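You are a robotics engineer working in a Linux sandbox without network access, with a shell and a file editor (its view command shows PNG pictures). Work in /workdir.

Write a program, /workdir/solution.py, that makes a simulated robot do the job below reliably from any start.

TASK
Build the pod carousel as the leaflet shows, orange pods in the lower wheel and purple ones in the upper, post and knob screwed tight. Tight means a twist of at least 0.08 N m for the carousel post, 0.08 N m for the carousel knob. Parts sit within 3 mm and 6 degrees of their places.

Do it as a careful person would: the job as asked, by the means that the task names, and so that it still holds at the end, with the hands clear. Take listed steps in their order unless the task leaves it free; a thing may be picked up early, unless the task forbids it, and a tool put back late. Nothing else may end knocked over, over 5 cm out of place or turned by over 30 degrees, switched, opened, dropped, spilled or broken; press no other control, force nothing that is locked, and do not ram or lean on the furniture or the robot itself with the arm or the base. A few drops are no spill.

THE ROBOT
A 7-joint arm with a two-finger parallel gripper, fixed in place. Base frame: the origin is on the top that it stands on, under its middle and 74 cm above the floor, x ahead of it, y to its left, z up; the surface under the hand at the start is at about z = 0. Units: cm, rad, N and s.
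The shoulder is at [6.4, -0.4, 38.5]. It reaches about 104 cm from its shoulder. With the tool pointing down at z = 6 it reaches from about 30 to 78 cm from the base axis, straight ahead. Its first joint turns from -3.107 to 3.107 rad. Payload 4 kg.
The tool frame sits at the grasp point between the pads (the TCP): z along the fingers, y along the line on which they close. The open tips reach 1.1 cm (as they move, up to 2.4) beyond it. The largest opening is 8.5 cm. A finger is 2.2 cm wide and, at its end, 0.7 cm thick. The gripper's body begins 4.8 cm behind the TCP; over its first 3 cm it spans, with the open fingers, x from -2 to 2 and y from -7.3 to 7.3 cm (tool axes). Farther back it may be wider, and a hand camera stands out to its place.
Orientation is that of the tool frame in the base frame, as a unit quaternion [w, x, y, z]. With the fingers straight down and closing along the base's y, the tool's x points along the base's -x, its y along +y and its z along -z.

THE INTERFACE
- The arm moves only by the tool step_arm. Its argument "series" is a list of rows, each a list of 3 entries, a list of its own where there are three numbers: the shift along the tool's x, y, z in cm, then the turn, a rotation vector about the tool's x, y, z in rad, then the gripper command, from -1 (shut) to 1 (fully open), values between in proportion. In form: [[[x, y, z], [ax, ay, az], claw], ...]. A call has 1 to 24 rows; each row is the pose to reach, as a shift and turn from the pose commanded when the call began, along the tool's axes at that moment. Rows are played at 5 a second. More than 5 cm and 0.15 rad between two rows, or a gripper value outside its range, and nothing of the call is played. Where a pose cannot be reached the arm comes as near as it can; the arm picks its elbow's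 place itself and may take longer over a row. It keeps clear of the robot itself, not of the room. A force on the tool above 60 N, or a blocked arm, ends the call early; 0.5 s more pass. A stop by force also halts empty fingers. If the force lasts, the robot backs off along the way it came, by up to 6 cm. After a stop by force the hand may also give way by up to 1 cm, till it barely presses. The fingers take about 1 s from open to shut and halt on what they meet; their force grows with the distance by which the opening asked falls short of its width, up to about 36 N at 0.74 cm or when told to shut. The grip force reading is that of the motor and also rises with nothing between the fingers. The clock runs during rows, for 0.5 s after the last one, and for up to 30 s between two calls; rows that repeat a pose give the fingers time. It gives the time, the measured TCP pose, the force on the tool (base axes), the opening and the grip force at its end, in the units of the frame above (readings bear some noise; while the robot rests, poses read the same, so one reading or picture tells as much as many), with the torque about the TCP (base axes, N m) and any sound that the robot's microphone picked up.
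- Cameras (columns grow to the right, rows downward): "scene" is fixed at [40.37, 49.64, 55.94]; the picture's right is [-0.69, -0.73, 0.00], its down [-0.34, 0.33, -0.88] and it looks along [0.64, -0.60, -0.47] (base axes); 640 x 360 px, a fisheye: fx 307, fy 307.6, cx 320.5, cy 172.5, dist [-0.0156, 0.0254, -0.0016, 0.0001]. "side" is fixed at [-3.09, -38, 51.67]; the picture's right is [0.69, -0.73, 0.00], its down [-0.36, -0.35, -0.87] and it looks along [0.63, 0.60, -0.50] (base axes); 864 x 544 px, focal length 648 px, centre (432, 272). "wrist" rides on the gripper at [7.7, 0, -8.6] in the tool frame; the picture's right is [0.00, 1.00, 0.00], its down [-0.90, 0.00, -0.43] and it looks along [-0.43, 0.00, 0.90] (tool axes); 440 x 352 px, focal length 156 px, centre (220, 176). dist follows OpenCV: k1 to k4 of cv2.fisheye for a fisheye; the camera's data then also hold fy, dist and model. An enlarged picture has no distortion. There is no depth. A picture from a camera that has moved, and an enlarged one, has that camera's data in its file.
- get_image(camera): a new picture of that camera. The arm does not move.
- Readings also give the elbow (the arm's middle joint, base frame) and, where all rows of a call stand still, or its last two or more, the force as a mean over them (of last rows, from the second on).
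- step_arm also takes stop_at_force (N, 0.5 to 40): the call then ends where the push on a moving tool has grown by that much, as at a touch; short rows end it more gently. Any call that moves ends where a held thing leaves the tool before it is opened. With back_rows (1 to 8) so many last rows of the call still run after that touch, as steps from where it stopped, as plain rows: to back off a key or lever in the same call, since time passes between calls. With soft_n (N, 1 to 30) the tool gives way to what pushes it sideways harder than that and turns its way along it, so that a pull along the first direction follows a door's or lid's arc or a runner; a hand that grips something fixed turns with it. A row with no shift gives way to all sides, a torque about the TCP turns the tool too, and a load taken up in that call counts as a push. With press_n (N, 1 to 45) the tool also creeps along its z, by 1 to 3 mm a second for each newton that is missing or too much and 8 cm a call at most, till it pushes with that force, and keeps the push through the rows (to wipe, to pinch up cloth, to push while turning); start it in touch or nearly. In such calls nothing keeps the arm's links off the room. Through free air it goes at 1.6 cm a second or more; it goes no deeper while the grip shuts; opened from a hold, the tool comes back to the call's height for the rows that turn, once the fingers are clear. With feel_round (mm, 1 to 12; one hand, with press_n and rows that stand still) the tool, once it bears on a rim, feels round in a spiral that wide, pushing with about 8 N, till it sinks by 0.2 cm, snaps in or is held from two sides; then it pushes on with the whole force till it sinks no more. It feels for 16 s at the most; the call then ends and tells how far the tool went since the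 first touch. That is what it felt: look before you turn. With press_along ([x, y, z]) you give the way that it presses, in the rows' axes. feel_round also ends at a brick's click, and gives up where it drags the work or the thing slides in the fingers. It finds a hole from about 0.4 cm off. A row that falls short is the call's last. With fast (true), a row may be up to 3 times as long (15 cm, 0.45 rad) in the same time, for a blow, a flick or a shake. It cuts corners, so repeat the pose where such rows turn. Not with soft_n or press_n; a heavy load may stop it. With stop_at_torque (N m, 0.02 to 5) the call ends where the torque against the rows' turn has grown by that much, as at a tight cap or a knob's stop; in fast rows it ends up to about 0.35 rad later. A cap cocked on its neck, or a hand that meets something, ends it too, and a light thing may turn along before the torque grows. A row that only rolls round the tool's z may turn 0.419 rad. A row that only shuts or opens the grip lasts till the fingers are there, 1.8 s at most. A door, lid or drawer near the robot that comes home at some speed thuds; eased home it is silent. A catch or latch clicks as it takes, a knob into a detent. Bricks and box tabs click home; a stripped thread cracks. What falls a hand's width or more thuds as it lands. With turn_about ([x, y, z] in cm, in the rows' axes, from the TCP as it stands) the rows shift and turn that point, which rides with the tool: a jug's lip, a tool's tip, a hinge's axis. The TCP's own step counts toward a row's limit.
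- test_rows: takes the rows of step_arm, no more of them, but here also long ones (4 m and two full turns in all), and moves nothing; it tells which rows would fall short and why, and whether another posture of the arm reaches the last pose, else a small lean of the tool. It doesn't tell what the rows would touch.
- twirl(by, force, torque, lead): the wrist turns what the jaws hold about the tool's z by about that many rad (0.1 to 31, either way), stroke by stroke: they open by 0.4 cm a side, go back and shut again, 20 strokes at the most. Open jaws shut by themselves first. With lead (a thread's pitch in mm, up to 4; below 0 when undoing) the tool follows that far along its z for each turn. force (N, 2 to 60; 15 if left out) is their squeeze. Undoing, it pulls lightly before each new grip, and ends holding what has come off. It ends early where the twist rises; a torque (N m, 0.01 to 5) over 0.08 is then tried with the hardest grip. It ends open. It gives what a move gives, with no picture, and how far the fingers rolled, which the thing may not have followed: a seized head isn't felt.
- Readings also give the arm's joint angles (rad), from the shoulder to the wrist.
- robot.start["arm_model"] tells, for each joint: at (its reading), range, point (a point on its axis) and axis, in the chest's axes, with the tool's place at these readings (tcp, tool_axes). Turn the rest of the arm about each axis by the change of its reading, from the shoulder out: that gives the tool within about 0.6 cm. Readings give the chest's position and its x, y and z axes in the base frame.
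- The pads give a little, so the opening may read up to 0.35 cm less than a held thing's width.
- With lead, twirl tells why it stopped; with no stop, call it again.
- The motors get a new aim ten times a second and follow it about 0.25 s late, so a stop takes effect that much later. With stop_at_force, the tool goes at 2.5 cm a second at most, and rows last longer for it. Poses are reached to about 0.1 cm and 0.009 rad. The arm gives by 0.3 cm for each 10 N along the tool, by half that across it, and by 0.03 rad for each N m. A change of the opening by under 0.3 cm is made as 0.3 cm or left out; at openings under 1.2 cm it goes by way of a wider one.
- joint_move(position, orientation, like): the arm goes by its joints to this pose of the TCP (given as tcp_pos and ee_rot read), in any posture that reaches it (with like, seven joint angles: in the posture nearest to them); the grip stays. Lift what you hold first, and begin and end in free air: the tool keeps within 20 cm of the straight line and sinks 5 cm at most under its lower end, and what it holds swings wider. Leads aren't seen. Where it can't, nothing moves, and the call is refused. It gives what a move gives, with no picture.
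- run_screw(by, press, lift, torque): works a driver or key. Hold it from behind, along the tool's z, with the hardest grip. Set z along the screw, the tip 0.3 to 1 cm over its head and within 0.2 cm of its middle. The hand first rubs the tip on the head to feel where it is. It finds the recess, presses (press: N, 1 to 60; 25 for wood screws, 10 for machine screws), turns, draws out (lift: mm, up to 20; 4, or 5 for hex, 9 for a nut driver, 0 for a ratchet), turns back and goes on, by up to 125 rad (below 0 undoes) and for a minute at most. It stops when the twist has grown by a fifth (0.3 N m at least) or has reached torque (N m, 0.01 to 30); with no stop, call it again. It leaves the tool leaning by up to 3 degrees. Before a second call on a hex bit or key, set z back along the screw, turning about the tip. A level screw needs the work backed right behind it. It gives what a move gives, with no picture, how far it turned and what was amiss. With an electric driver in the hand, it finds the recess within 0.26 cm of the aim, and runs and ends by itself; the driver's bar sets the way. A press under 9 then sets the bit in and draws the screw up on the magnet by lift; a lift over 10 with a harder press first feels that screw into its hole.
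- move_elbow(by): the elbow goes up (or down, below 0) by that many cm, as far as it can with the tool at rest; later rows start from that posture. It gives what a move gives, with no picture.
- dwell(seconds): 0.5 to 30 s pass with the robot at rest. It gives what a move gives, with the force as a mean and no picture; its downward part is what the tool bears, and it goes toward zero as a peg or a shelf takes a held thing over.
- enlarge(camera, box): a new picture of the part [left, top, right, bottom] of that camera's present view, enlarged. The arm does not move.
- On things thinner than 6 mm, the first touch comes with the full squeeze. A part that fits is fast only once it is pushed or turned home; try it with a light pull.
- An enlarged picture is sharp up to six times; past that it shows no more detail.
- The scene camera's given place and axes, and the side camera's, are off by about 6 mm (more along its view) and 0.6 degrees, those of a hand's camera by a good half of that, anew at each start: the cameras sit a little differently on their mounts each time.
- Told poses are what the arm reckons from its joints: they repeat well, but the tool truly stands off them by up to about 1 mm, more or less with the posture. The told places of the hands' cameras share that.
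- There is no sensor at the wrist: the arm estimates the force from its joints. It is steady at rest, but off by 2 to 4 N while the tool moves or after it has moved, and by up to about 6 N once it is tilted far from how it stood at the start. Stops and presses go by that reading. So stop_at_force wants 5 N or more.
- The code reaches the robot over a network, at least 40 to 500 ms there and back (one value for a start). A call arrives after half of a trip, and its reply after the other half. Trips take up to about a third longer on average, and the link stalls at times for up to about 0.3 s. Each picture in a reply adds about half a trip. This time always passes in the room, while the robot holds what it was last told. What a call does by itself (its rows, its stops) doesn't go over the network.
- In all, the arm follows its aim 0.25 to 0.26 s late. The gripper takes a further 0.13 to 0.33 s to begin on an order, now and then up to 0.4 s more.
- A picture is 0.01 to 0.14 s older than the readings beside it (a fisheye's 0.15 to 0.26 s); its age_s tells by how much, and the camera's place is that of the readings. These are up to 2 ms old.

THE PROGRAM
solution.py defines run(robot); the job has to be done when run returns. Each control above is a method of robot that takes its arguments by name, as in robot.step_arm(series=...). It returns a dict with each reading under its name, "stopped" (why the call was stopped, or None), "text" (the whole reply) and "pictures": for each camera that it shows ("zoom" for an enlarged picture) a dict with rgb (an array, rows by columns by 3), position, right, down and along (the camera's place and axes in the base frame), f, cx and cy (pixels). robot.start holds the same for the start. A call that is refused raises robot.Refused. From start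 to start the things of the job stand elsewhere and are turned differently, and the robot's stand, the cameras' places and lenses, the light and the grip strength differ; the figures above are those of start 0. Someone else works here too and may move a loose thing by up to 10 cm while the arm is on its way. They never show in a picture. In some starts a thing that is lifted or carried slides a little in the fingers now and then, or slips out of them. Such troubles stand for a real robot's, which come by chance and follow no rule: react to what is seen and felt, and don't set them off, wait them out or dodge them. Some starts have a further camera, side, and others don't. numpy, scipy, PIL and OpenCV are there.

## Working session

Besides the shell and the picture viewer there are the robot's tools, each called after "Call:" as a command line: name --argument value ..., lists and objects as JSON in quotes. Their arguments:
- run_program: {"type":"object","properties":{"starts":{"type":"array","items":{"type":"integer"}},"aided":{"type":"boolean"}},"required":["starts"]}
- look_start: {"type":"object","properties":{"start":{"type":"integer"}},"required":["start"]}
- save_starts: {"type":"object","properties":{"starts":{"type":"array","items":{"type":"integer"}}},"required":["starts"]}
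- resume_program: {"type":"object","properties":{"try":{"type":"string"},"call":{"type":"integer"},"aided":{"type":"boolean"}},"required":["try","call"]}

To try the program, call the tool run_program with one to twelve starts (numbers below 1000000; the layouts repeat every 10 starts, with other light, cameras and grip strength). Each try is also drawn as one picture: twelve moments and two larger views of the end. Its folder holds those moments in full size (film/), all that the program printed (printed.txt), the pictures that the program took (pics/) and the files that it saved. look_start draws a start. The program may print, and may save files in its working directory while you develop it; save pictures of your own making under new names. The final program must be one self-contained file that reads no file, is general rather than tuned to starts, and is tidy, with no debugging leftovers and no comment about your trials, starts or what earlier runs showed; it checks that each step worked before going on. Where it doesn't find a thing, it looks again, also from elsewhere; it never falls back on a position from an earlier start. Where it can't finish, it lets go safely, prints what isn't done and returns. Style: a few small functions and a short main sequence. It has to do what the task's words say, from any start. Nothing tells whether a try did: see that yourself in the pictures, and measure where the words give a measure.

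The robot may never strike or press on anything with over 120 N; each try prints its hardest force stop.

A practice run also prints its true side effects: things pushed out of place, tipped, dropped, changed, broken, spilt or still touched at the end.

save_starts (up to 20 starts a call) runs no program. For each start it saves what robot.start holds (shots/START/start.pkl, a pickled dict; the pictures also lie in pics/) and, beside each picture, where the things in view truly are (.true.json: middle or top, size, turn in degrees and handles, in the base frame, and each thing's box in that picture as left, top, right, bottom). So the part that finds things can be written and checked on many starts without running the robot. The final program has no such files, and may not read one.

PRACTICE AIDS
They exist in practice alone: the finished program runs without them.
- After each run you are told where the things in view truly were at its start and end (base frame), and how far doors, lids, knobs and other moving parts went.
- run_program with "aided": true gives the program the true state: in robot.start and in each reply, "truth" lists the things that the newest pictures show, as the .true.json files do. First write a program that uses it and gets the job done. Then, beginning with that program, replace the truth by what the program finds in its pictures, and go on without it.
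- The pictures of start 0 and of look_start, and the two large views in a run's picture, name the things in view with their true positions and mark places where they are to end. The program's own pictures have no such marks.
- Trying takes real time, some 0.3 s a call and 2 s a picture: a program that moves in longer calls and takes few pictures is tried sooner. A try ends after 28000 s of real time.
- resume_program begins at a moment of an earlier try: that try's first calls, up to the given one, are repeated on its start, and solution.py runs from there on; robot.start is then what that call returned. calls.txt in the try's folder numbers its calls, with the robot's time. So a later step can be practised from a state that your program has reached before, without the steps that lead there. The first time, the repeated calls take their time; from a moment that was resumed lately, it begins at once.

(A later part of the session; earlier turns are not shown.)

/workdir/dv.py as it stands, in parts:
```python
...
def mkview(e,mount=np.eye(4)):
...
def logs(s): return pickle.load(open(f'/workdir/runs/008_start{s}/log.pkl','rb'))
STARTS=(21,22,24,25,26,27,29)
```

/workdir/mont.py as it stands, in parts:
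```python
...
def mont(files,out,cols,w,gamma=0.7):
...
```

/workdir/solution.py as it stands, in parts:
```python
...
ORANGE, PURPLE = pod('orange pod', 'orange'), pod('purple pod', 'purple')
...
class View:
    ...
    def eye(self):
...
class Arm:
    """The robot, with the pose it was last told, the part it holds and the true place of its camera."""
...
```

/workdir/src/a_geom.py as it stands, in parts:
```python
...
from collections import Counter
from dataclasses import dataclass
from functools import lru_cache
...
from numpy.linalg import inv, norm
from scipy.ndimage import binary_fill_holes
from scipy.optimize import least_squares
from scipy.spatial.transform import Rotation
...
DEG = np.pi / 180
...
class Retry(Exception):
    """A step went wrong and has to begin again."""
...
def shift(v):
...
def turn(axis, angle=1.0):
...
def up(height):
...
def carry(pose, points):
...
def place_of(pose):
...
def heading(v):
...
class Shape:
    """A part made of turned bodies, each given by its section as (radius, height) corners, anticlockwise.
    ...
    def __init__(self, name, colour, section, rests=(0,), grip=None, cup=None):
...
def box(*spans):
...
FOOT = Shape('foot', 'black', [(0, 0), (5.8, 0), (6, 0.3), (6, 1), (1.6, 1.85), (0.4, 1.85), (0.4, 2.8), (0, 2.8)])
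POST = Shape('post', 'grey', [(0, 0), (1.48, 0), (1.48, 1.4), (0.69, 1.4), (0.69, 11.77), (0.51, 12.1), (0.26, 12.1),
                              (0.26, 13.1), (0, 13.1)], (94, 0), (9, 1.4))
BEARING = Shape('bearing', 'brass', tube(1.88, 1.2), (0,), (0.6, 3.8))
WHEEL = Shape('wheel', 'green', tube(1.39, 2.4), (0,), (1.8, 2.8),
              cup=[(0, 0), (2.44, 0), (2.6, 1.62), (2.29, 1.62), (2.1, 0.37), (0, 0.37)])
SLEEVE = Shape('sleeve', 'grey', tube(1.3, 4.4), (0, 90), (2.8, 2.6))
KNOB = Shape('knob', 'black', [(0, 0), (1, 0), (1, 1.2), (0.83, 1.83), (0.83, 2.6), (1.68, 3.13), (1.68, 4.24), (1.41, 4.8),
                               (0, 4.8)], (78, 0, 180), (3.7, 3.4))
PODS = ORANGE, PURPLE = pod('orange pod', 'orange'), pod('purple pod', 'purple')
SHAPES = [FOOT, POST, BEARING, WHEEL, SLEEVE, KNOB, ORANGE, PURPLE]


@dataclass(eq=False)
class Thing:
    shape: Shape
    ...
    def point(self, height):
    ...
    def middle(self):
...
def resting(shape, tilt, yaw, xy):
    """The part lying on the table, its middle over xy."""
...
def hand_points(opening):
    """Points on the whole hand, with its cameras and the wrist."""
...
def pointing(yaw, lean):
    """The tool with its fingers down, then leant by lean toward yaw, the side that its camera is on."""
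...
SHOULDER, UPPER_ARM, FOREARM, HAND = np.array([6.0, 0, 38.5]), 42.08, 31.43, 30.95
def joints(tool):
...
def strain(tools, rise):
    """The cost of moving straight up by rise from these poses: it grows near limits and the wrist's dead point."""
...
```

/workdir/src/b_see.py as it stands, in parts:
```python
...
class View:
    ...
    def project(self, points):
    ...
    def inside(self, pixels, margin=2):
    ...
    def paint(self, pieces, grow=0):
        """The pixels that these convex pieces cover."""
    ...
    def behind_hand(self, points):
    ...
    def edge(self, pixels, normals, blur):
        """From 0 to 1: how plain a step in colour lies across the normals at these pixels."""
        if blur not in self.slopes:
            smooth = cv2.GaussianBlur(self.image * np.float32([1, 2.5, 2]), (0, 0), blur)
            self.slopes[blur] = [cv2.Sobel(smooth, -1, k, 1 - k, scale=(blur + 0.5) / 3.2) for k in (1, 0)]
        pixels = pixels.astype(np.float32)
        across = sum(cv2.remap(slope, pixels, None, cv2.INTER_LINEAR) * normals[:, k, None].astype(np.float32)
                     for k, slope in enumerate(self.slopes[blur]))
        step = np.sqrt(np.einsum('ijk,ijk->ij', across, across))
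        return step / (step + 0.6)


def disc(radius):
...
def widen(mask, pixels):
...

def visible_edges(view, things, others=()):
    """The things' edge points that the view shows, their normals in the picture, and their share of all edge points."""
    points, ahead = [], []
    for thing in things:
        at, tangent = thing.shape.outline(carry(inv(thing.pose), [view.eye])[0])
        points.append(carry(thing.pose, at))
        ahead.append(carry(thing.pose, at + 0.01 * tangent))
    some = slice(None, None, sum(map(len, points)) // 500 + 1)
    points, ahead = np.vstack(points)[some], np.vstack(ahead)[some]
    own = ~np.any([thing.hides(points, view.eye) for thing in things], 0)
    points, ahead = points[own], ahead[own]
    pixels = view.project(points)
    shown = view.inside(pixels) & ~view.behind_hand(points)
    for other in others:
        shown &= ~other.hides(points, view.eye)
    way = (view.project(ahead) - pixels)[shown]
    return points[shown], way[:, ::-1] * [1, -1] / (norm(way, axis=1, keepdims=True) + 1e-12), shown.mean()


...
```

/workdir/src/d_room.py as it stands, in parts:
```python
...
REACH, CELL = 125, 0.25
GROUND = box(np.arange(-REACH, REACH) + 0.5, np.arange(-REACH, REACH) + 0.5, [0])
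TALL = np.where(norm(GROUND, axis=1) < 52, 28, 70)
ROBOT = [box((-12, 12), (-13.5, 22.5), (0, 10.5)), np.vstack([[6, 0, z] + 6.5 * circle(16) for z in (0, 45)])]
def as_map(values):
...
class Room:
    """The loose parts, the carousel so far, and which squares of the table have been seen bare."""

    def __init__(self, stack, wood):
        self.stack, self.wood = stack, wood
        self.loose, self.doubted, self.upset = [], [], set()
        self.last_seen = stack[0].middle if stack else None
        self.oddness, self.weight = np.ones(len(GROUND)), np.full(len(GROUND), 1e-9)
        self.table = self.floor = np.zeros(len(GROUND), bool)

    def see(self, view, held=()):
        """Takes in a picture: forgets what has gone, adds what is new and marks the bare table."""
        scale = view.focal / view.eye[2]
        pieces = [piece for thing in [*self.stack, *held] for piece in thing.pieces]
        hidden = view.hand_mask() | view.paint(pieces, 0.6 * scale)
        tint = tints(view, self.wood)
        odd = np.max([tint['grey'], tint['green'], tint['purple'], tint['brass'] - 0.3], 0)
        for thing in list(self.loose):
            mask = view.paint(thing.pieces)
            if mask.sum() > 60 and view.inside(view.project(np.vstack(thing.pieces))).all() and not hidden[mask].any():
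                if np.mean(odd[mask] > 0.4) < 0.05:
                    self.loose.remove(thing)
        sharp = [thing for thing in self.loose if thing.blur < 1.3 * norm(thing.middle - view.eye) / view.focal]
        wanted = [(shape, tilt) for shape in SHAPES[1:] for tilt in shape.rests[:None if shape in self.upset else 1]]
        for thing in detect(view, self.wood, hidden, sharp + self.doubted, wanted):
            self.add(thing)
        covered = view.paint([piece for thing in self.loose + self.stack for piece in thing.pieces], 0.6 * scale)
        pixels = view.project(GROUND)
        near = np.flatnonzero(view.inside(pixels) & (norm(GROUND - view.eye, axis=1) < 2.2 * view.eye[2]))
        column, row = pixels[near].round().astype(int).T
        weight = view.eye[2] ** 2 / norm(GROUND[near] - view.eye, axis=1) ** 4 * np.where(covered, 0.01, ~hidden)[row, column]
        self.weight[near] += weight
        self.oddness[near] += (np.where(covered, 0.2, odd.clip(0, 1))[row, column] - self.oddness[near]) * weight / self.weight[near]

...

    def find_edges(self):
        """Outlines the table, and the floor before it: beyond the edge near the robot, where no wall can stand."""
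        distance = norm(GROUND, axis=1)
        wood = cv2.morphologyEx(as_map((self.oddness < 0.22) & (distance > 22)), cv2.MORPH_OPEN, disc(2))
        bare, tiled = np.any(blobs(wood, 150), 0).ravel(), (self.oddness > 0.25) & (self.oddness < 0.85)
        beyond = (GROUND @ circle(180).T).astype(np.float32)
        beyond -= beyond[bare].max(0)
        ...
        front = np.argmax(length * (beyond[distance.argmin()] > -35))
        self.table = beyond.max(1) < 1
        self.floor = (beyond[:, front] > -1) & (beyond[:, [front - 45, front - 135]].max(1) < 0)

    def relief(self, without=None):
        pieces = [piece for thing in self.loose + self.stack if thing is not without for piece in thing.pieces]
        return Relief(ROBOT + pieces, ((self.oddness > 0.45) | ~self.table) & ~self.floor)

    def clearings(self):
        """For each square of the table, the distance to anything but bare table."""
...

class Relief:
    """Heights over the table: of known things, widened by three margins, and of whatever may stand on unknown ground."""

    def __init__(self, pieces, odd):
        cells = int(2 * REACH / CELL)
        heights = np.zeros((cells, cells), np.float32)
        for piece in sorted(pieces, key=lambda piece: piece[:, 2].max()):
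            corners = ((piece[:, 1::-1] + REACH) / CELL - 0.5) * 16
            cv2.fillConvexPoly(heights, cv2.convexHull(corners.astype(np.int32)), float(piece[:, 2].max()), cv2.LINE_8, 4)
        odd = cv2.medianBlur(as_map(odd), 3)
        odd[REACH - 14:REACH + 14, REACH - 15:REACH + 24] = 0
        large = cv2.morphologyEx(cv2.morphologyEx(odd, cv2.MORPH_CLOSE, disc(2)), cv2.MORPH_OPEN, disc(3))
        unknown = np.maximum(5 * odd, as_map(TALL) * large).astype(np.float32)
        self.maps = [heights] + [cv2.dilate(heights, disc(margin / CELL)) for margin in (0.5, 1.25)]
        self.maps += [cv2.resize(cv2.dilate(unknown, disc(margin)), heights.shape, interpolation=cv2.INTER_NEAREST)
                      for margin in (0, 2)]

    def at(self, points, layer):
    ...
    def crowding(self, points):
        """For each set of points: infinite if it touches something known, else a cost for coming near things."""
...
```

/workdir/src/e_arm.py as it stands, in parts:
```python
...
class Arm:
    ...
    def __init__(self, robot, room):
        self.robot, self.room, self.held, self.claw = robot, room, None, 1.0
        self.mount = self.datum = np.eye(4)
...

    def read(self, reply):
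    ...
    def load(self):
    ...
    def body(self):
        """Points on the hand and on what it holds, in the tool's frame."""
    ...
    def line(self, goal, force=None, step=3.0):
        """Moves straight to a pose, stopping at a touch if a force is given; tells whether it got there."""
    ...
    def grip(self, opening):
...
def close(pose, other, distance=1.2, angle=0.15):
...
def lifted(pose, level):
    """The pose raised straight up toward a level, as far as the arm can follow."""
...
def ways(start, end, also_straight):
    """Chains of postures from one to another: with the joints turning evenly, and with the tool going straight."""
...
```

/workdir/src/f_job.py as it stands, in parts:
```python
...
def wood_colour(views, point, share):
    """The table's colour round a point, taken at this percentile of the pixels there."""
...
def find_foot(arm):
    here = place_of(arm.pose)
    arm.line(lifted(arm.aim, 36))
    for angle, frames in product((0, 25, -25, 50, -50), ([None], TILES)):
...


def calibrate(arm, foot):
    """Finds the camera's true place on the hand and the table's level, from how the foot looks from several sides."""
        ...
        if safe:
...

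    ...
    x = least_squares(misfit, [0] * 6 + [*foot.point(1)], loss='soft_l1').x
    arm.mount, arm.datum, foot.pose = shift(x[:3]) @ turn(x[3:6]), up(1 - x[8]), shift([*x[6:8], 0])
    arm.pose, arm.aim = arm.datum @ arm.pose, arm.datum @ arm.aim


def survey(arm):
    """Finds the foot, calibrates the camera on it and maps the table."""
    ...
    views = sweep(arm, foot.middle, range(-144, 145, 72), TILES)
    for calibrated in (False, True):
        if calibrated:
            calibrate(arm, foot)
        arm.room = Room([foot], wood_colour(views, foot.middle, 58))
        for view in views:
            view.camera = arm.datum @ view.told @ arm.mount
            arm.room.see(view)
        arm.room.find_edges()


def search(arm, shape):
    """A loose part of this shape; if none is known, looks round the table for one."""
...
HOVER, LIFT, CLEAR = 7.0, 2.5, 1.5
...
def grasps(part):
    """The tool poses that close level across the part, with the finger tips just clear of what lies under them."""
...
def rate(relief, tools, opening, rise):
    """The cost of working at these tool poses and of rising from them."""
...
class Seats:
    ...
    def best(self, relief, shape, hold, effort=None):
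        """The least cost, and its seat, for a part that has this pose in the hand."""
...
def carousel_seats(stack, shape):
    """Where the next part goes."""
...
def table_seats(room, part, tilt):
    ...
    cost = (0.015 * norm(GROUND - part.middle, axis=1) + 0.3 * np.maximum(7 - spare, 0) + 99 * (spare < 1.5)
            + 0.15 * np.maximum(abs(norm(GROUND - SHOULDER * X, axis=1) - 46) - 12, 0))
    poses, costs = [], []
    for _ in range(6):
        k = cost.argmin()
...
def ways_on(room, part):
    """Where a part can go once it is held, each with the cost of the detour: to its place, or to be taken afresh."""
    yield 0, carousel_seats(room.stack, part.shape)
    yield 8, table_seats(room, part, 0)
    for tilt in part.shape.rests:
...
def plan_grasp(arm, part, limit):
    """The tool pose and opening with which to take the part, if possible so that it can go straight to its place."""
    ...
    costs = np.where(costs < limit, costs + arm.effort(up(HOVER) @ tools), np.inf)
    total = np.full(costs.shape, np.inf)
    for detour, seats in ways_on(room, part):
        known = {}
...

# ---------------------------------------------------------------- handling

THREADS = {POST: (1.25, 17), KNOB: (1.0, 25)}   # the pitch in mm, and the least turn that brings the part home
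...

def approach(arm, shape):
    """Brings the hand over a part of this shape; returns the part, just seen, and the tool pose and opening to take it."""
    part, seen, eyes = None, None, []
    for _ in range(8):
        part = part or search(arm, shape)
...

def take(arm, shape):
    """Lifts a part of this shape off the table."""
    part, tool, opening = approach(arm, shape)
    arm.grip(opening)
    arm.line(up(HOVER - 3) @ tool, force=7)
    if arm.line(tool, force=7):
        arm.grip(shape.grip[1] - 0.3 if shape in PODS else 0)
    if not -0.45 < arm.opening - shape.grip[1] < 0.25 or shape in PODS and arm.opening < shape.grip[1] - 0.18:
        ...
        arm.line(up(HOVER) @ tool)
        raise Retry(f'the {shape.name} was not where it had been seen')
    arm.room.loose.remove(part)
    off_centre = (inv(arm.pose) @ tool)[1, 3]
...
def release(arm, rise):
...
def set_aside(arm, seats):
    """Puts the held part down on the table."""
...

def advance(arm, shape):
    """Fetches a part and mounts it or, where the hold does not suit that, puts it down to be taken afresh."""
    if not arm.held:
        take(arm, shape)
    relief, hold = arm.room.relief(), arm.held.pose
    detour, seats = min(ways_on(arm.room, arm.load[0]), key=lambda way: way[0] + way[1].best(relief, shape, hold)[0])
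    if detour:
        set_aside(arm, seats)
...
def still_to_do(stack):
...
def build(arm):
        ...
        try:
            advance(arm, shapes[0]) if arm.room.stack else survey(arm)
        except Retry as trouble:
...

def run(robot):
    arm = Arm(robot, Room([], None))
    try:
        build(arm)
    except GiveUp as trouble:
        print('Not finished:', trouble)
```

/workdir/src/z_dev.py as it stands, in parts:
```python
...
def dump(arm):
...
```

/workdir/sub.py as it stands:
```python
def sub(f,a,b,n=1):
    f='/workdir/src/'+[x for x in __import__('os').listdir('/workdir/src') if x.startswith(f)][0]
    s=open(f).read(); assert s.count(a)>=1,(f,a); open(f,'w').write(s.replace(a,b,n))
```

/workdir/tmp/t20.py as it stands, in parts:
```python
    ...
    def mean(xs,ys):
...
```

View /workdir/tmp/a.png

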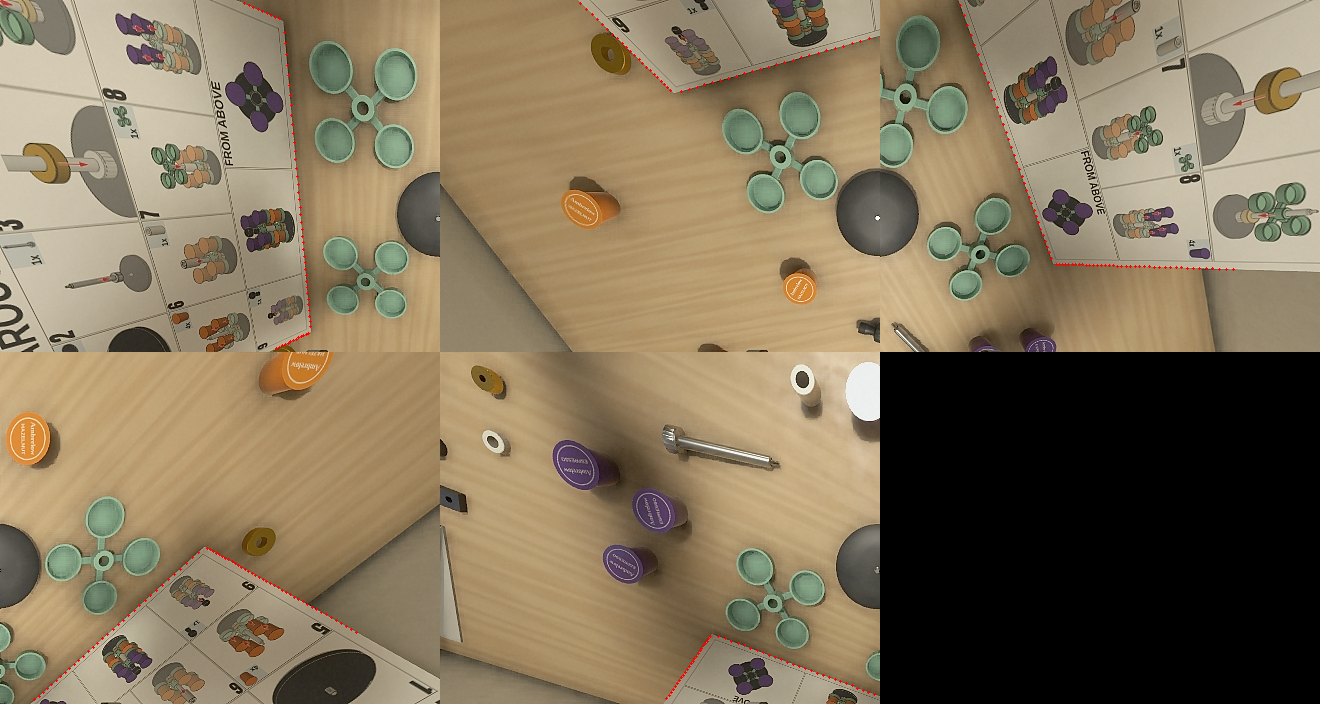

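```bash
cd /workdir; python - <<'E'
from sub import sub
sub('a',"from scipy.ndimage import binary_fill_holes\nfrom scipy.optimize import least_squares","from scipy.ndimage import binary_fill_holes, map_coordinates\nfrom scipy.optimize import least_squares, minimize")
sub('a',"SHAPES = [FOOT, POST, BEARING, WHEEL, SLEEVE, KNOB, ORANGE, PURPLE]\n","""SHAPES = [FOOT, POST, BEARING, WHEEL, SLEEVE, KNOB, ORANGE, PURPLE]
CAROUSEL = Shape('carousel', None, [(0, 0), (8.1, 0), (8.1, 16), (0, 16)])
LEAFLET = np.array([(-21, 15, 26.4), (-21, 0, 0.4), (21, 0, 0.4), (21, 15, 26.4)])
STAND = [box((-21, 21), (y, 19.5), (0, 0.8 + 1.73 * y)) for y in np.arange(0, 15.1, 0.5)]
""")
sub('d','''        self.loose, self.doubted, self.upset = [], [], set()
''','''        self.loose, self.doubted, self.stand, self.bad_holds, self.upset = [], [], [], [], set()
''')
sub('d','''        pixels = view.project(GROUND)
''','''        hidden |= view.paint([view.cut(carry(pose, LEAFLET)) for pose in self.leaflets], 0.4 * scale)
        pixels = view.project(GROUND)
''')
sub('d',"self.doubted, self.stand, self.bad_holds","self.doubted, self.leaflets, self.bad_holds")
sub('d',"view.paint([view.cut(carry(pose, LEAFLET)) for pose in self.leaflets], 0.4 * scale)","view.paint([piece for pose in self.leaflets for piece in carry(pose, STAND)], 0.4 * scale)")
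sub('d','''    def relief(self, without=None):
        pieces = [piece for thing in self.loose + self.stack if thing is not without for piece in thing.pieces]
        return Relief(ROBOT + pieces, ((self.oddness > 0.45) | ~self.table) & ~self.floor)
''','''    def find_leaflet(self, views):
        """Finds the leaflet near the foot: roughly by its lower edge on the map, then by its outline in the views."""
        def oddness(xs, ys):
            cells = carry(poses, box(xs, ys, [0]))[..., :2] + REACH - 0.5
            return map_coordinates(self.oddness.reshape(2 * REACH, -1), np.moveaxis(cells, -1, 0), order=1).mean(-1)

        def outline(x, blur):
            pose, corners = rough @ shift([*x[:2], 0]) @ turn(Z, x[2] * DEG), LEAFLET
            points, ahead = (carry(pose, np.linspace(corners[:-1], corners[1:], 50)[part].reshape(-1, 3))
                             for part in (np.s_[:-1], np.s_[1:]))
            steps = []
            for view in views:
                pixels = view.project(points)
                way, shown = view.project(ahead) - pixels, view.inside(pixels) & ~view.behind_hand(points)
                if shown.any():
                    steps.extend(view.edge(pixels[None, shown], across(way[shown]), blur)[0])
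            return np.mean(steps or 0)

        odd, front = as_map(self.oddness > 0.45), np.linspace(-20, 20, 9)
        border = (widen(odd, 1) & widen(1 - odd, 1)).ravel() & (norm(GROUND - self.stack[0].middle, axis=1) < 38)
        poses = (shift(GROUND[border])[:, None] @ turn(Z, np.arange(0, 360, 3) * DEG)).reshape(-1, 4, 4)
        ends = [oddness([20 * s, 18.5 * s], [1.2, 2]) - oddness([22.3 * s, 24 * s], [0.4, 1.4]) for s in (-1, 1)]
        rough, x = poses[np.min([oddness(front, [1.2, 3]) - oddness(front, [-0.5, -2]), *ends], 0).argmax()], np.zeros(3)
        for blur in (4.0, 2.0, 1.0):
            start = {'initial_simplex': x + 0.2 * blur * np.eye(4, 3), 'maxfev': 40}
            x = minimize(lambda x: -outline(x, blur), x, method='Nelder-Mead', options=start).x
        return [rough @ shift([*x[:2], 0]) @ turn(Z, x[2] * DEG)] if outline(x, 1.0) > 0.42 else []

    def relief(self, without=None, also=()):
        pieces = [piece for thing in [*self.loose, *self.stack, *also] if thing is not without for piece in thing.pieces]
        stands = [piece for pose in self.leaflets for piece in carry(pose, STAND)]
        return Relief(ROBOT + pieces, stands, ((self.oddness > 0.45) | ~self.table) & ~self.floor)
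''')
sub('d','''    def __init__(self, pieces, odd):
        cells = int(2 * REACH / CELL)
        heights = np.zeros((cells, cells), np.float32)
        for piece in sorted(pieces, key=lambda piece: piece[:, 2].max()):
            corners = ((piece[:, 1::-1] + REACH) / CELL - 0.5) * 16
            cv2.fillConvexPoly(heights, cv2.convexHull(corners.astype(np.int32)), float(piece[:, 2].max()), cv2.LINE_8, 4)
        odd = cv2.medianBlur(as_map(odd), 3)
''','''    def __init__(self, pieces, stands, odd):
        heights, stand, fine = height_map(pieces), height_map(stands), int(1 / CELL)
        odd = cv2.medianBlur(as_map(odd), 3) & (stand[fine // 2::fine, fine // 2::fine] == 0)
''')
sub('d','''        unknown = np.maximum(5 * odd, as_map(TALL) * large).astype(np.float32)
        self.maps = [heights] + [cv2.dilate(heights, disc(margin / CELL)) for margin in (0.5, 1.25)]
        self.maps += [cv2.resize(cv2.dilate(unknown, disc(margin)), heights.shape, interpolation=cv2.INTER_NEAREST)
                      for margin in (0, 2)]
''','''        unknown = np.maximum(np.maximum(5 * odd, as_map(TALL) * large).repeat(fine, 0).repeat(fine, 1), stand)
        self.maps = [cv2.dilate(layer, disc(margin / CELL))
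                     for layer, margin in ((heights, 0), (heights, 0.5), (heights, 1.25), (unknown, 0), (unknown, 2))]
''')
sub('d','''class Relief:
''','''def height_map(pieces):
    heights = np.zeros((int(2 * REACH / CELL),) * 2, np.float32)
    for piece in sorted(pieces, key=lambda piece: piece[:, 2].max()):
        corners = ((piece[:, 1::-1] + REACH) / CELL - 0.5) * 16
        cv2.fillConvexPoly(heights, cv2.convexHull(corners.astype(np.int32)), float(piece[:, 2].max()), cv2.LINE_8, 4)
    return heights


class Relief:
''')
sub('b','''    way = (view.project(ahead) - pixels)[shown]
    return points[shown], way[:, ::-1] * [1, -1] / (norm(way, axis=1, keepdims=True) + 1e-12), shown.mean()
''','''    return points[shown], across((view.project(ahead) - pixels)[shown]), shown.mean()
''')
sub('b','''def visible_edges(''','''def across(ways):
    return ways[:, ::-1] * [1, -1] / (norm(ways, axis=1, keepdims=True) + 1e-12)


def visible_edges(''')
sub('b',"across = sum(cv2.remap","change = sum(cv2.remap")
sub('b',"'ijk,ijk->ij', across, across","'ijk,ijk->ij', change, change")
sub('d',"def __init__(self, stack, wood):\n        self.stack, self.wood = stack, wood","def __init__(self, stack, wood, leaflets=()):\n        self.stack, self.wood, self.leaflets = stack, wood, leaflets")
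sub('d',"self.loose, self.doubted, self.leaflets, self.bad_holds, self.upset = [], [], [], [], set()","self.loose, self.doubted, self.bad_holds, self.upset = [], [], [], set()")
sub('f','''    for calibrated in (False, True):
        if calibrated:
            calibrate(arm, foot)
        arm.room = Room([foot], wood_colour(views, foot.middle, 58))
        for view in views:
            view.camera = arm.datum @ view.told @ arm.mount
            arm.room.see(view)
        arm.room.find_edges()
''','''    wood = wood_colour(views, foot.middle, 58)
    arm.room = Room([foot], wood).mapped(views)
    calibrate(arm, foot)
    for view in views:
        view.camera = arm.datum @ view.told @ arm.mount
    arm.room = Room([foot], wood, arm.room.find_leaflet(views)).mapped(views)
    arm.surveyed = True
''')
sub('d','''    def find_edges(self):
        """Outlines the table, and the floor before it: beyond the edge near the robot, where no wall can stand."""
''','''    def mapped(self, views):
        """Takes in views all round; outlines the table and, beyond its edge near the robot, the floor, where no wall stands."""
        for view in views:
            self.see(view)
''')
sub('d','''beyond[:, [front - 45, front - 135]].max(1) < 0)
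''','''beyond[:, [front - 45, front - 135]].max(1) < 0)
        return self
''')
sub('e',"self.held, self.claw = robot, room, None, 1.0","self.held, self.claw, self.surveyed = robot, room, None, 1.0, False")
sub('f','''    here = place_of(arm.pose)
''','''    here, arm.datum, arm.mount = place_of(arm.pose), np.eye(4), np.eye(4)
''')
sub('f','''    here, arm.datum, arm.mount = place_of(arm.pose), np.eye(4), np.eye(4)
''','''    here = place_of(arm.pose)
''')
# planning
sub('f','''            + 0.15 * np.maximum(abs(norm(GROUND - SHOULDER * X, axis=1) - 46) - 12, 0))
''','''            + 0.15 * np.maximum(abs(norm(GROUND - SHOULDER * X, axis=1) - 46) - 12, 0)
            + 0.3 * np.maximum(20 - norm(GROUND - room.stack[0].middle, axis=1), 0))
''')
sub('f','''    yield 0, carousel_seats(room.stack, part.shape)
''','''    if part.shape is still_to_do(room.stack)[0]:
        yield 0, carousel_seats(room.stack, part.shape)
''')
sub('f','''    total = np.full(costs.shape, np.inf)
''','''    for bad in room.bad_holds:
        costs += 4 * ((norm(place_of(tools - bad), axis=1) < 1.5) & (norm((tools - bad)[:, :3, :3], axis=(1, 2)) < 0.4))
    total = np.full(costs.shape, np.inf)
''')
sub('f','''# ---------------------------------------------------------------- handling
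''','''def hemmed_in(room):
    """A loose part that can be taken now, but no longer once the carousel has grown beside it, if there is one."""
    foot, later = room.stack[0], still_to_do(room.stack)[1:]
    now, then = room.relief(), room.relief(also=[Thing(CAROUSEL, foot.pose)])
    for part in room.loose:
        if part.shape in later and part.shape is not BEARING and norm(part.middle - foot.middle) < 25:
            tools, opening = grasps(part), part.shape.grip[1] + 0.9
            if rate(now, tools, opening, HOVER).min() + 10 < rate(then, tools, opening, HOVER).min():
                return part


# ---------------------------------------------------------------- handling
''')
sub('f','''def approach(arm, shape):
    """Brings the hand over a part of this shape; returns the part, just seen, and the tool pose and opening to take it."""
    part, seen, eyes = None, None, []
''','''def approach(arm, shape, part):
    """Brings the hand over the part, or any of this shape; returns it, just seen, and the tool pose and opening to take it."""
    seen, eyes = None, []
''')
sub('f','''def take(arm, shape):
    """Lifts a part of this shape off the table."""
    part, tool, opening = approach(arm, shape)
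''','''def take(arm, shape, part):
    """Lifts the part, or any of this shape, off the table."""
    part, tool, opening = approach(arm, shape, part)
''')
sub('f','''    if arm.line(tool, force=7):
''','''    if arm.line(tool, force=7) or close(arm.pose, tool, 0.45):
''')
sub('f','''        raise Retry(f'the {shape.name} was not where it had been seen')
''','''        arm.room.bad_holds.append(tool)
        raise Retry(f'the fingers missed the {shape.name}')
''')
sub('f','''def advance(arm, shape):
    """Fetches a part and mounts it or, where the hold does not suit that, puts it down to be taken afresh."""
    if not arm.held:
        take(arm, shape)
    relief, hold = arm.room.relief(), arm.held.pose
    detour, seats = min(ways_on(arm.room, arm.load[0]), key=lambda way: way[0] + way[1].best(relief, shape, hold)[0])
''','''def best_way(arm, ways):
    relief = arm.room.relief()
    return min(ways, key=lambda way: way[0] + way[1].best(relief, arm.held.shape, arm.held.pose)[0])


def advance(arm, shape):
    """Fetches a part and mounts it or, where the hold or the time does not suit that, puts it down to be taken afresh."""
    if not arm.held:
        early = hemmed_in(arm.room)
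        take(arm, early.shape if early else shape, early)
    detour, seats = best_way(arm, ways_on(arm.room, arm.load[0]))
''')
sub('f',"if arm.room.stack else survey(arm)","if arm.surveyed else survey(arm)")
sub('f','''def run(robot):
    arm = Arm(robot, Room([], None))
    try:
        build(arm)
    except GiveUp as trouble:
        print('Not finished:', trouble)
''','''def stand_clear(arm):
    """Puts down whatever is still held and lifts the hand away."""
    with suppress(Retry):
        if arm.held:
            set_aside(arm, best_way(arm, [way for way in ways_on(arm.room, arm.load[0]) if way[0]])[1])
    with suppress(Retry):
        if arm.held:
            arm.line(up(-carry(arm.aim, arm.body())[:, 2].min()) @ arm.aim, force=7)
            release(arm, HOVER)
    arm.line(lifted(arm.aim, 30))


def run(robot):
    arm = Arm(robot, Room([], None))
    try:
        build(arm)
    except GiveUp as trouble:
        print(f'Not finished: {trouble}. Not mounted:', ', '.join(shape.name for shape in still_to_do(arm.room.stack)))
    stand_clear(arm)
''')
sub('a',"from dataclasses import dataclass","from contextlib import suppress\nfrom dataclasses import dataclass")
sub('f','''    arm.mount, arm.datum, foot.pose = shift(x[:3]) @ turn(x[3:6]), up(1 - x[8]), shift([*x[6:8], 0])
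    arm.pose, arm.aim = arm.datum @ arm.pose, arm.datum @ arm.aim
''','''    arm.mount, arm.datum, foot.pose = shift(x[:3]) @ turn(x[3:6]), up(1 - x[8]), shift([*x[6:8], 0])
    arm.pose, arm.aim = arm.datum @ arm.pose, arm.datum @ arm.aim
''')
E
cat > tmp/t10.py <<'E'
exec(open('dv.py').read())
M=pickle.load(open('tmp/mounts.pkl','rb')); ims=[]; RM={}
TR={21:(72.5,-10.3,-135),22:(76.1,.3,-135),24:(63.9,20,-44),25:(-10.3,-73.5,135),26:(73.6,-9.6,-136),27:(72.3,-12.1,-134),29:(64.6,20.2,-45)}
for s in STARTS:
    V=[mkview(e,M[s][0]) for e in logs(s)]
    foot=resting(FOOT,0,0,[t for t in V[12].truth if 'foot' in t['name']][0]['centre']); wood=wood_colour(V[1:11],foot.middle,58)
    r=Room([foot],wood).mapped(V[1:11]); t0=time.time(); lf=r.find_leaflet(V[1:11]); t1=time.time()-t0
    r=Room([foot],wood,lf).mapped(V[1:11]); d=inv(shift([*TR[s][:2],0])@turn(Z,TR[s][2]*DEG))@lf[0]; t0=time.time(); rel=r.relief()
    print(s,round(t1,1),round(time.time()-t0,2),d[:2,3],round(heading(d[:3,0])/DEG,1),[sum(t.shape is sh for t in r.loose) for sh in SHAPES[1:]])
    h=np.maximum(rel.maps[0],rel.maps[3]); im=cv2.applyColorMap((np.sqrt(h/70)*255).astype(np.uint8),cv2.COLORMAP_JET)
    c=((foot.middle[:2]+125)*4).astype(int); ims.append(np.pad(im,((300,300),(300,300),(0,0)))[c[0]+20:c[0]+580,c[1]+20:c[1]+580].copy())
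    RM[s]=([(t.shape.name,t.pose,t.match) for t in r.stack+r.loose],r.oddness,lf,r.table,r.floor,r.weight,wood)
mont(ims,'tmp/a.png',4,400,1); pickle.dump(RM,open('tmp/rooms.pkl','wb'))
E
export OMP_NUM_THREADS=1; python tmp/t10.py
```

```text
21 0.9 0.03 [ 0.037 -9.543] -0.3 [1, 1, 2, 1, 1, 4, 4]
22 0.8 0.02 [ 0.106 -9.723] -0.0 [1, 1, 2, 1, 1, 4, 4]
24 0.9 0.03 [-0.249 -9.875] 0.0 [1, 1, 2, 1, 1, 4, 4]
25 0.9 0.02 [ 0.043 -9.606] -0.4 [1, 1, 2, 1, 1, 4, 4]
26 0.9 0.02 [ 0.154 -9.678] -0.0 [1, 1, 2, 1, 1, 4, 4]
27 0.9 0.02 [-0.081 -9.673] -0.6 [1, 1, 2, 1, 1, 4, 4]
29 0.9 0.02 [-0.37  -9.808] 0.1 [1, 1, 2, 1, 1, 4, 4]
```

View /workdir/tmp/a.png

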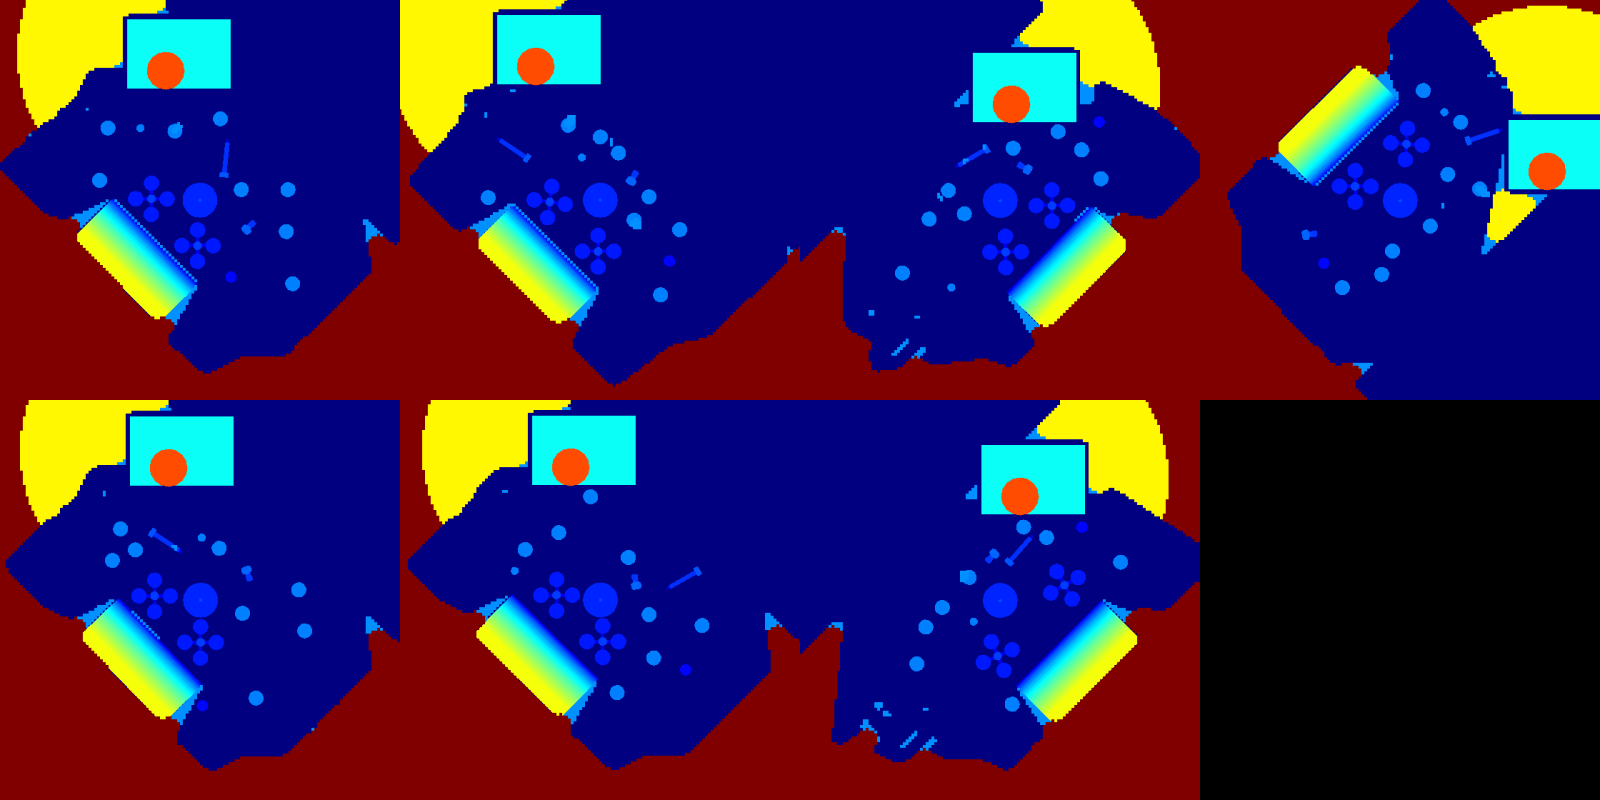

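```bash
cd /workdir; python - <<'E'
from sub import sub
sub('d',"odd = cv2.medianBlur(as_map(odd), 3) & (stand[fine // 2::fine, fine // 2::fine] == 0)","odd = cv2.medianBlur(as_map(odd) & (stand[fine // 2::fine, fine // 2::fine] == 0), 3)")
E
cat > tmp/t11.py <<'E'
exec(open('dv.py').read())
RM=pickle.load(open('tmp/rooms.pkl','rb')); BY={s.name:s for s in SHAPES}
def room_of(s):
    th=[Thing(BY[n],p,m) for n,p,m in RM[s][0]]; r=Room(th[:1],RM[s][6],RM[s][2]); r.loose=th[1:]; r.oddness,r.table,r.floor=RM[s][1].copy(),RM[s][3],RM[s][4]; return r
def jitter(r,rng):
    for t in list(r.loose):
        r.loose.remove(t); c=r.clearings().reshape(250,250); new=t
        for _ in range(40):
            xy=t.middle[:2]+rng.uniform(-1,1,2)*(3 if t.shape is WHEEL else 14); n=resting(t.shape,t.shape.rests[0],rng.uniform(0,7),xy); n.match=.5
            i=(np.vstack(n.pieces)[:,:2]+125).astype(int)
            if c[i[:,0],i[:,1]].min()>2.5 and norm(n.middle-[6,0,0])<90: new=n; break
        r.loose.append(new)
def dry(r,quiet):
    arm=Arm.__new__(Arm); arm.room=r; arm.held=None; arm.q=joints(shift(r.stack[0].point(25))@pointing(0,0)); out=[]; n=0
    while (S:=still_to_do(r.stack)) and n<30:
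        n+=1; early=hemmed_in(r); part=early or search(arm,S[0]); sh=part.shape; tool,op=plan_grasp(arm,part,999)
        if op is None: out.append(f'{sh.name[:4]} NOGRASP {part.middle.round()} {part.pose[:3,2].round(1)}'); r.loose.remove(part); r.stack.append(Thing(sh,carousel_seats(r.stack,sh).poses[0])); continue
        c0=rate(r.relief(),tool[None],op,HOVER)[0]; r.loose.remove(part); arm.held=Thing(sh,inv(tool)@part.pose)
        d,seats=best_way(arm,ways_on(r,part)); c,seat=seats.best(r.relief(),sh,arm.held.pose); arm.held=None
        if not quiet or c0>6 or c>6 or early: out.append('%s%s%s r%d y%d l%d %.1f/%.1f'%('EARLY '*bool(early),sh.name[:2],'*'*(d//8),norm(part.middle),heading(tool[:3,0]-tool[:3,2]*0+0)/DEG,np.degrees(np.arctan2(tool[2,0],-tool[2,2])).round(),c0,c))
        (r.loose if d else r.stack).append(Thing(sh,seat,.5))
    return n,'|'.join(out)
if __name__=='__main__':
  for a in sys.argv[1:]:
    s=int(a); r=room_of(s%100); t0=time.time()
    if s>=100: jitter(r,np.random.default_rng(s))
    print(s,*dry(r,True),flush=True)
E
export OMP_NUM_THREADS=1; python tmp/t11.py 21 22 24 25 26 27 29; (python tmp/t11.py {1,2,3}{21,22,24,25,26,27,29} > tmp/o1 & python tmp/t11.py {4,5,6}{21,22,24,25,26,27,29} > tmp/o2; wait); cat tmp/o1 tmp/o2
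```

```text
21 16 
22 16 po* r35 y-124 l-40 10.9/1.2
24 16 
25 18 
26 16 be r89 y-30 l40 19.2/0.4
27 16 EARLY kn* r51 y9 l-20 0.8/0.9
29 30 EARLY kn** r28 y-43 l-30 2.5/0.8
121 16 
122 30 
124 18 EARLY kn** r27 y1 l-30 1.0/1.0|po* r25 y-141 l-50 9.5/0.9
125 15 post NOGRASP [ -8. -32.   1.] [-0.6 -0.8 -0.1]
126 16 
127 16 
129 30 post NOGRASP [19.  5.  1.] [-0.1 -1.  -0.1]|EARLY kn* r27 y179 l20 6.2/1.5
221 16 
222 16 
224 17 EARLY kn** r25 y27 l-30 2.9/0.9
225 15 post NOGRASP [-11. -35.   1.] [ 0.3  0.9 -0.1]
226 16 
227 18 
229 16 
321 16 po* r41 y-160 l-20 7.7/1.2
322 16 
324 16 
325 17 
326 17 po** r33 y-14 l-40 9.0/1.2
327 16 
329 16 
421 16 
422 16 po* r43 y-161 l-20 7.2/1.8
424 16 
425 16 po** r24 y1 l20 7.1/0.5|knob NOGRASP [ 23. -87.   1.] [1.  0.1 0.2]
426 17 
427 16 
429 17 
521 16 
522 30 
524 17 EARLY kn** r26 y-56 l-40 1.7/1.2
525 30 
526 17 
527 16 
529 30 
621 16 
622 16 po* r42 y-175 l-20 6.4/1.3
624 30 kn* r29 y93 l60 10.7/0.6
625 30 
626 16 
627 16 
629 30 
```

```bash
cd /workdir; export OMP_NUM_THREADS=1; cat > tmp/t22.py <<'E'
exec(open('tmp/t11.py').read().split('if __name__')[0])
for a in sys.argv[1:]:
    s=int(a); r=room_of(s%100)
    if s>=100: jitter(r,np.random.default_rng(s))
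    n,o=dry(r,False); print(s,'|'.join([x for x in o.split('|') if x[:2] in('kn','po','EA')][:7]),[(t.shape.name,t.middle.round()) for t in r.loose if t.shape in (KNOB,POST)],r.stack[0].middle)
E
python tmp/t22.py 29 122 525 624
```

```text
29 EARLY kn** r28 y-43 l-30 2.5/0.8|po** r24 y-41 l-30 1.4/2.1|po* r58 y45 l-30 1.0/0.9|po r59 y-45 l0 0.5/0.6|kn* r37 y-107 l40 1.7/0.8|kn* r37 y0 l-20 0.8/0.4|kn* r37 y0 l-20 0.8/0.4 [('knob', array([ 26., -28.,   2.]))] [42.4 -6.9  1.4]
122 po** r38 y21 l-20 2.3/0.5|po* r39 y-75 l40 1.4/1.0|po* r40 y-15 l-10 0.6/0.2|po* r40 y-15 l-10 0.6/0.2|po* r40 y-15 l-10 0.6/0.2|po* r40 y-15 l-10 0.6/0.2|po* r40 y-15 l-10 0.6/0.2 [('knob', array([34., 45.,  1.])), ('post', array([ 38., -10.,   7.]))] [52.8 22.6  1.4]
525 po** r24 y-69 l-30 1.0/2.0|po** r53 y131 l20 0.6/1.2|po** r53 y131 l20 0.6/1.2|po** r53 y131 l20 0.6/1.2|po** r53 y131 l20 0.6/1.2|po** r53 y131 l20 0.6/1.2|po** r53 y131 l20 0.6/1.2 [('knob', array([ 20., -85.,   1.])), ('post', array([-40., -36.,   1.]))] [ 16.2 -51.4   1.4]
624 po** r25 y-86 l-30 1.0/1.6|po* r39 y113 l60 1.5/0.6|po r39 y75 l0 1.5/0.9|kn* r29 y93 l60 10.7/0.6|kn* r40 y-15 l-20 0.8/0.3|kn* r40 y-15 l-20 0.8/0.3|kn* r40 y-15 l-20 0.8/0.3 [('knob', array([36., 16.,  2.]))] [39.7 -3.9  1.4]
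```

```bash
cd /workdir; export OMP_NUM_THREADS=1; cat > tmp/t23.py <<'E'
exec(open('tmp/t11.py').read().split('if __name__')[0])
print([(r,float(strain((shift([r+6,0,z])@pointing(0,0))[None],HOVER)[0].round(1))) for r in range(30,74,4) for z in (3,9)])
for s,sh in((125,POST),(129,POST),(225,POST),(425,KNOB)):
    r=room_of(s%100); jitter(r,np.random.default_rng(s)); p=search(type('A',(),{'room':r}),sh); T=grasps(p)
    st=strain(T,HOVER); c=r.relief().crowding(carry(T,hand_points(2.3 if sh is POST else 4.3)))
    print(s,p.middle,p.pose[:3,2],[(t.shape.name[:3],(t.middle-p.middle)[:2].round().tolist()) for t in r.loose if 0<norm(t.middle-p.middle)<13]); print(' '.join('%.0f:%.1f/%.1f'%(np.degrees(np.arctan2(t[2,0],-t[2,2])),a,b) for t,a,b in zip(T,st,c) if np.isfinite(a)))
E
python tmp/t23.py
```

```text
[(30, inf), (30, inf), (34, inf), (34, inf), (38, inf), (38, 0.9), (42, inf), (42, 0.5), (46, 0.7), (46, 0.2), (50, 0.2), (50, 0.0), (54, 0.0), (54, 0.0), (58, 0.0), (58, 0.0), (62, 0.0), (62, 0.0), (66, 0.0), (66, 0.0), (70, 0.0), (70, 0.0)]
125 [ -8.107 -31.981   1.117] [-0.585 -0.808 -0.07 ] [('pur', [8.0, -4.0]), ('pur', [-8.0, 8.0]), ('sle', [2.0, -3.0])]
-60:0.2/inf -50:0.0/inf -40:0.0/inf -30:0.0/inf -20:0.0/inf -10:0.7/inf 10:4.3/inf 20:3.9/inf 30:4.0/inf 40:4.0/inf 50:4.0/inf 60:4.2/inf
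129 [19.449  5.043  1.117] [-0.1   -0.993 -0.07 ] [('ora', [8.0, 3.0]), ('ora', [6.0, -12.0])]
-60:0.7/inf 40:4.6/inf 50:4.7/inf 60:4.8/inf 70:4.9/inf -60:0.0/inf -50:0.0/inf -40:0.4/inf 60:1.2/inf 70:1.1/inf
225 [-10.606 -34.892   1.117] [ 0.315  0.946 -0.07 ] [('pur', [4.0, -1.0])]
-20:5.7/inf 10:4.2/inf 20:4.2/inf 30:4.3/inf 40:4.3/inf 50:4.3/inf -50:0.0/inf -40:0.0/inf -30:0.0/inf -20:0.0/inf -10:0.1/inf 20:0.9/inf
425 [ 23.404 -87.192   1.492] [0.976 0.059 0.208] []
```

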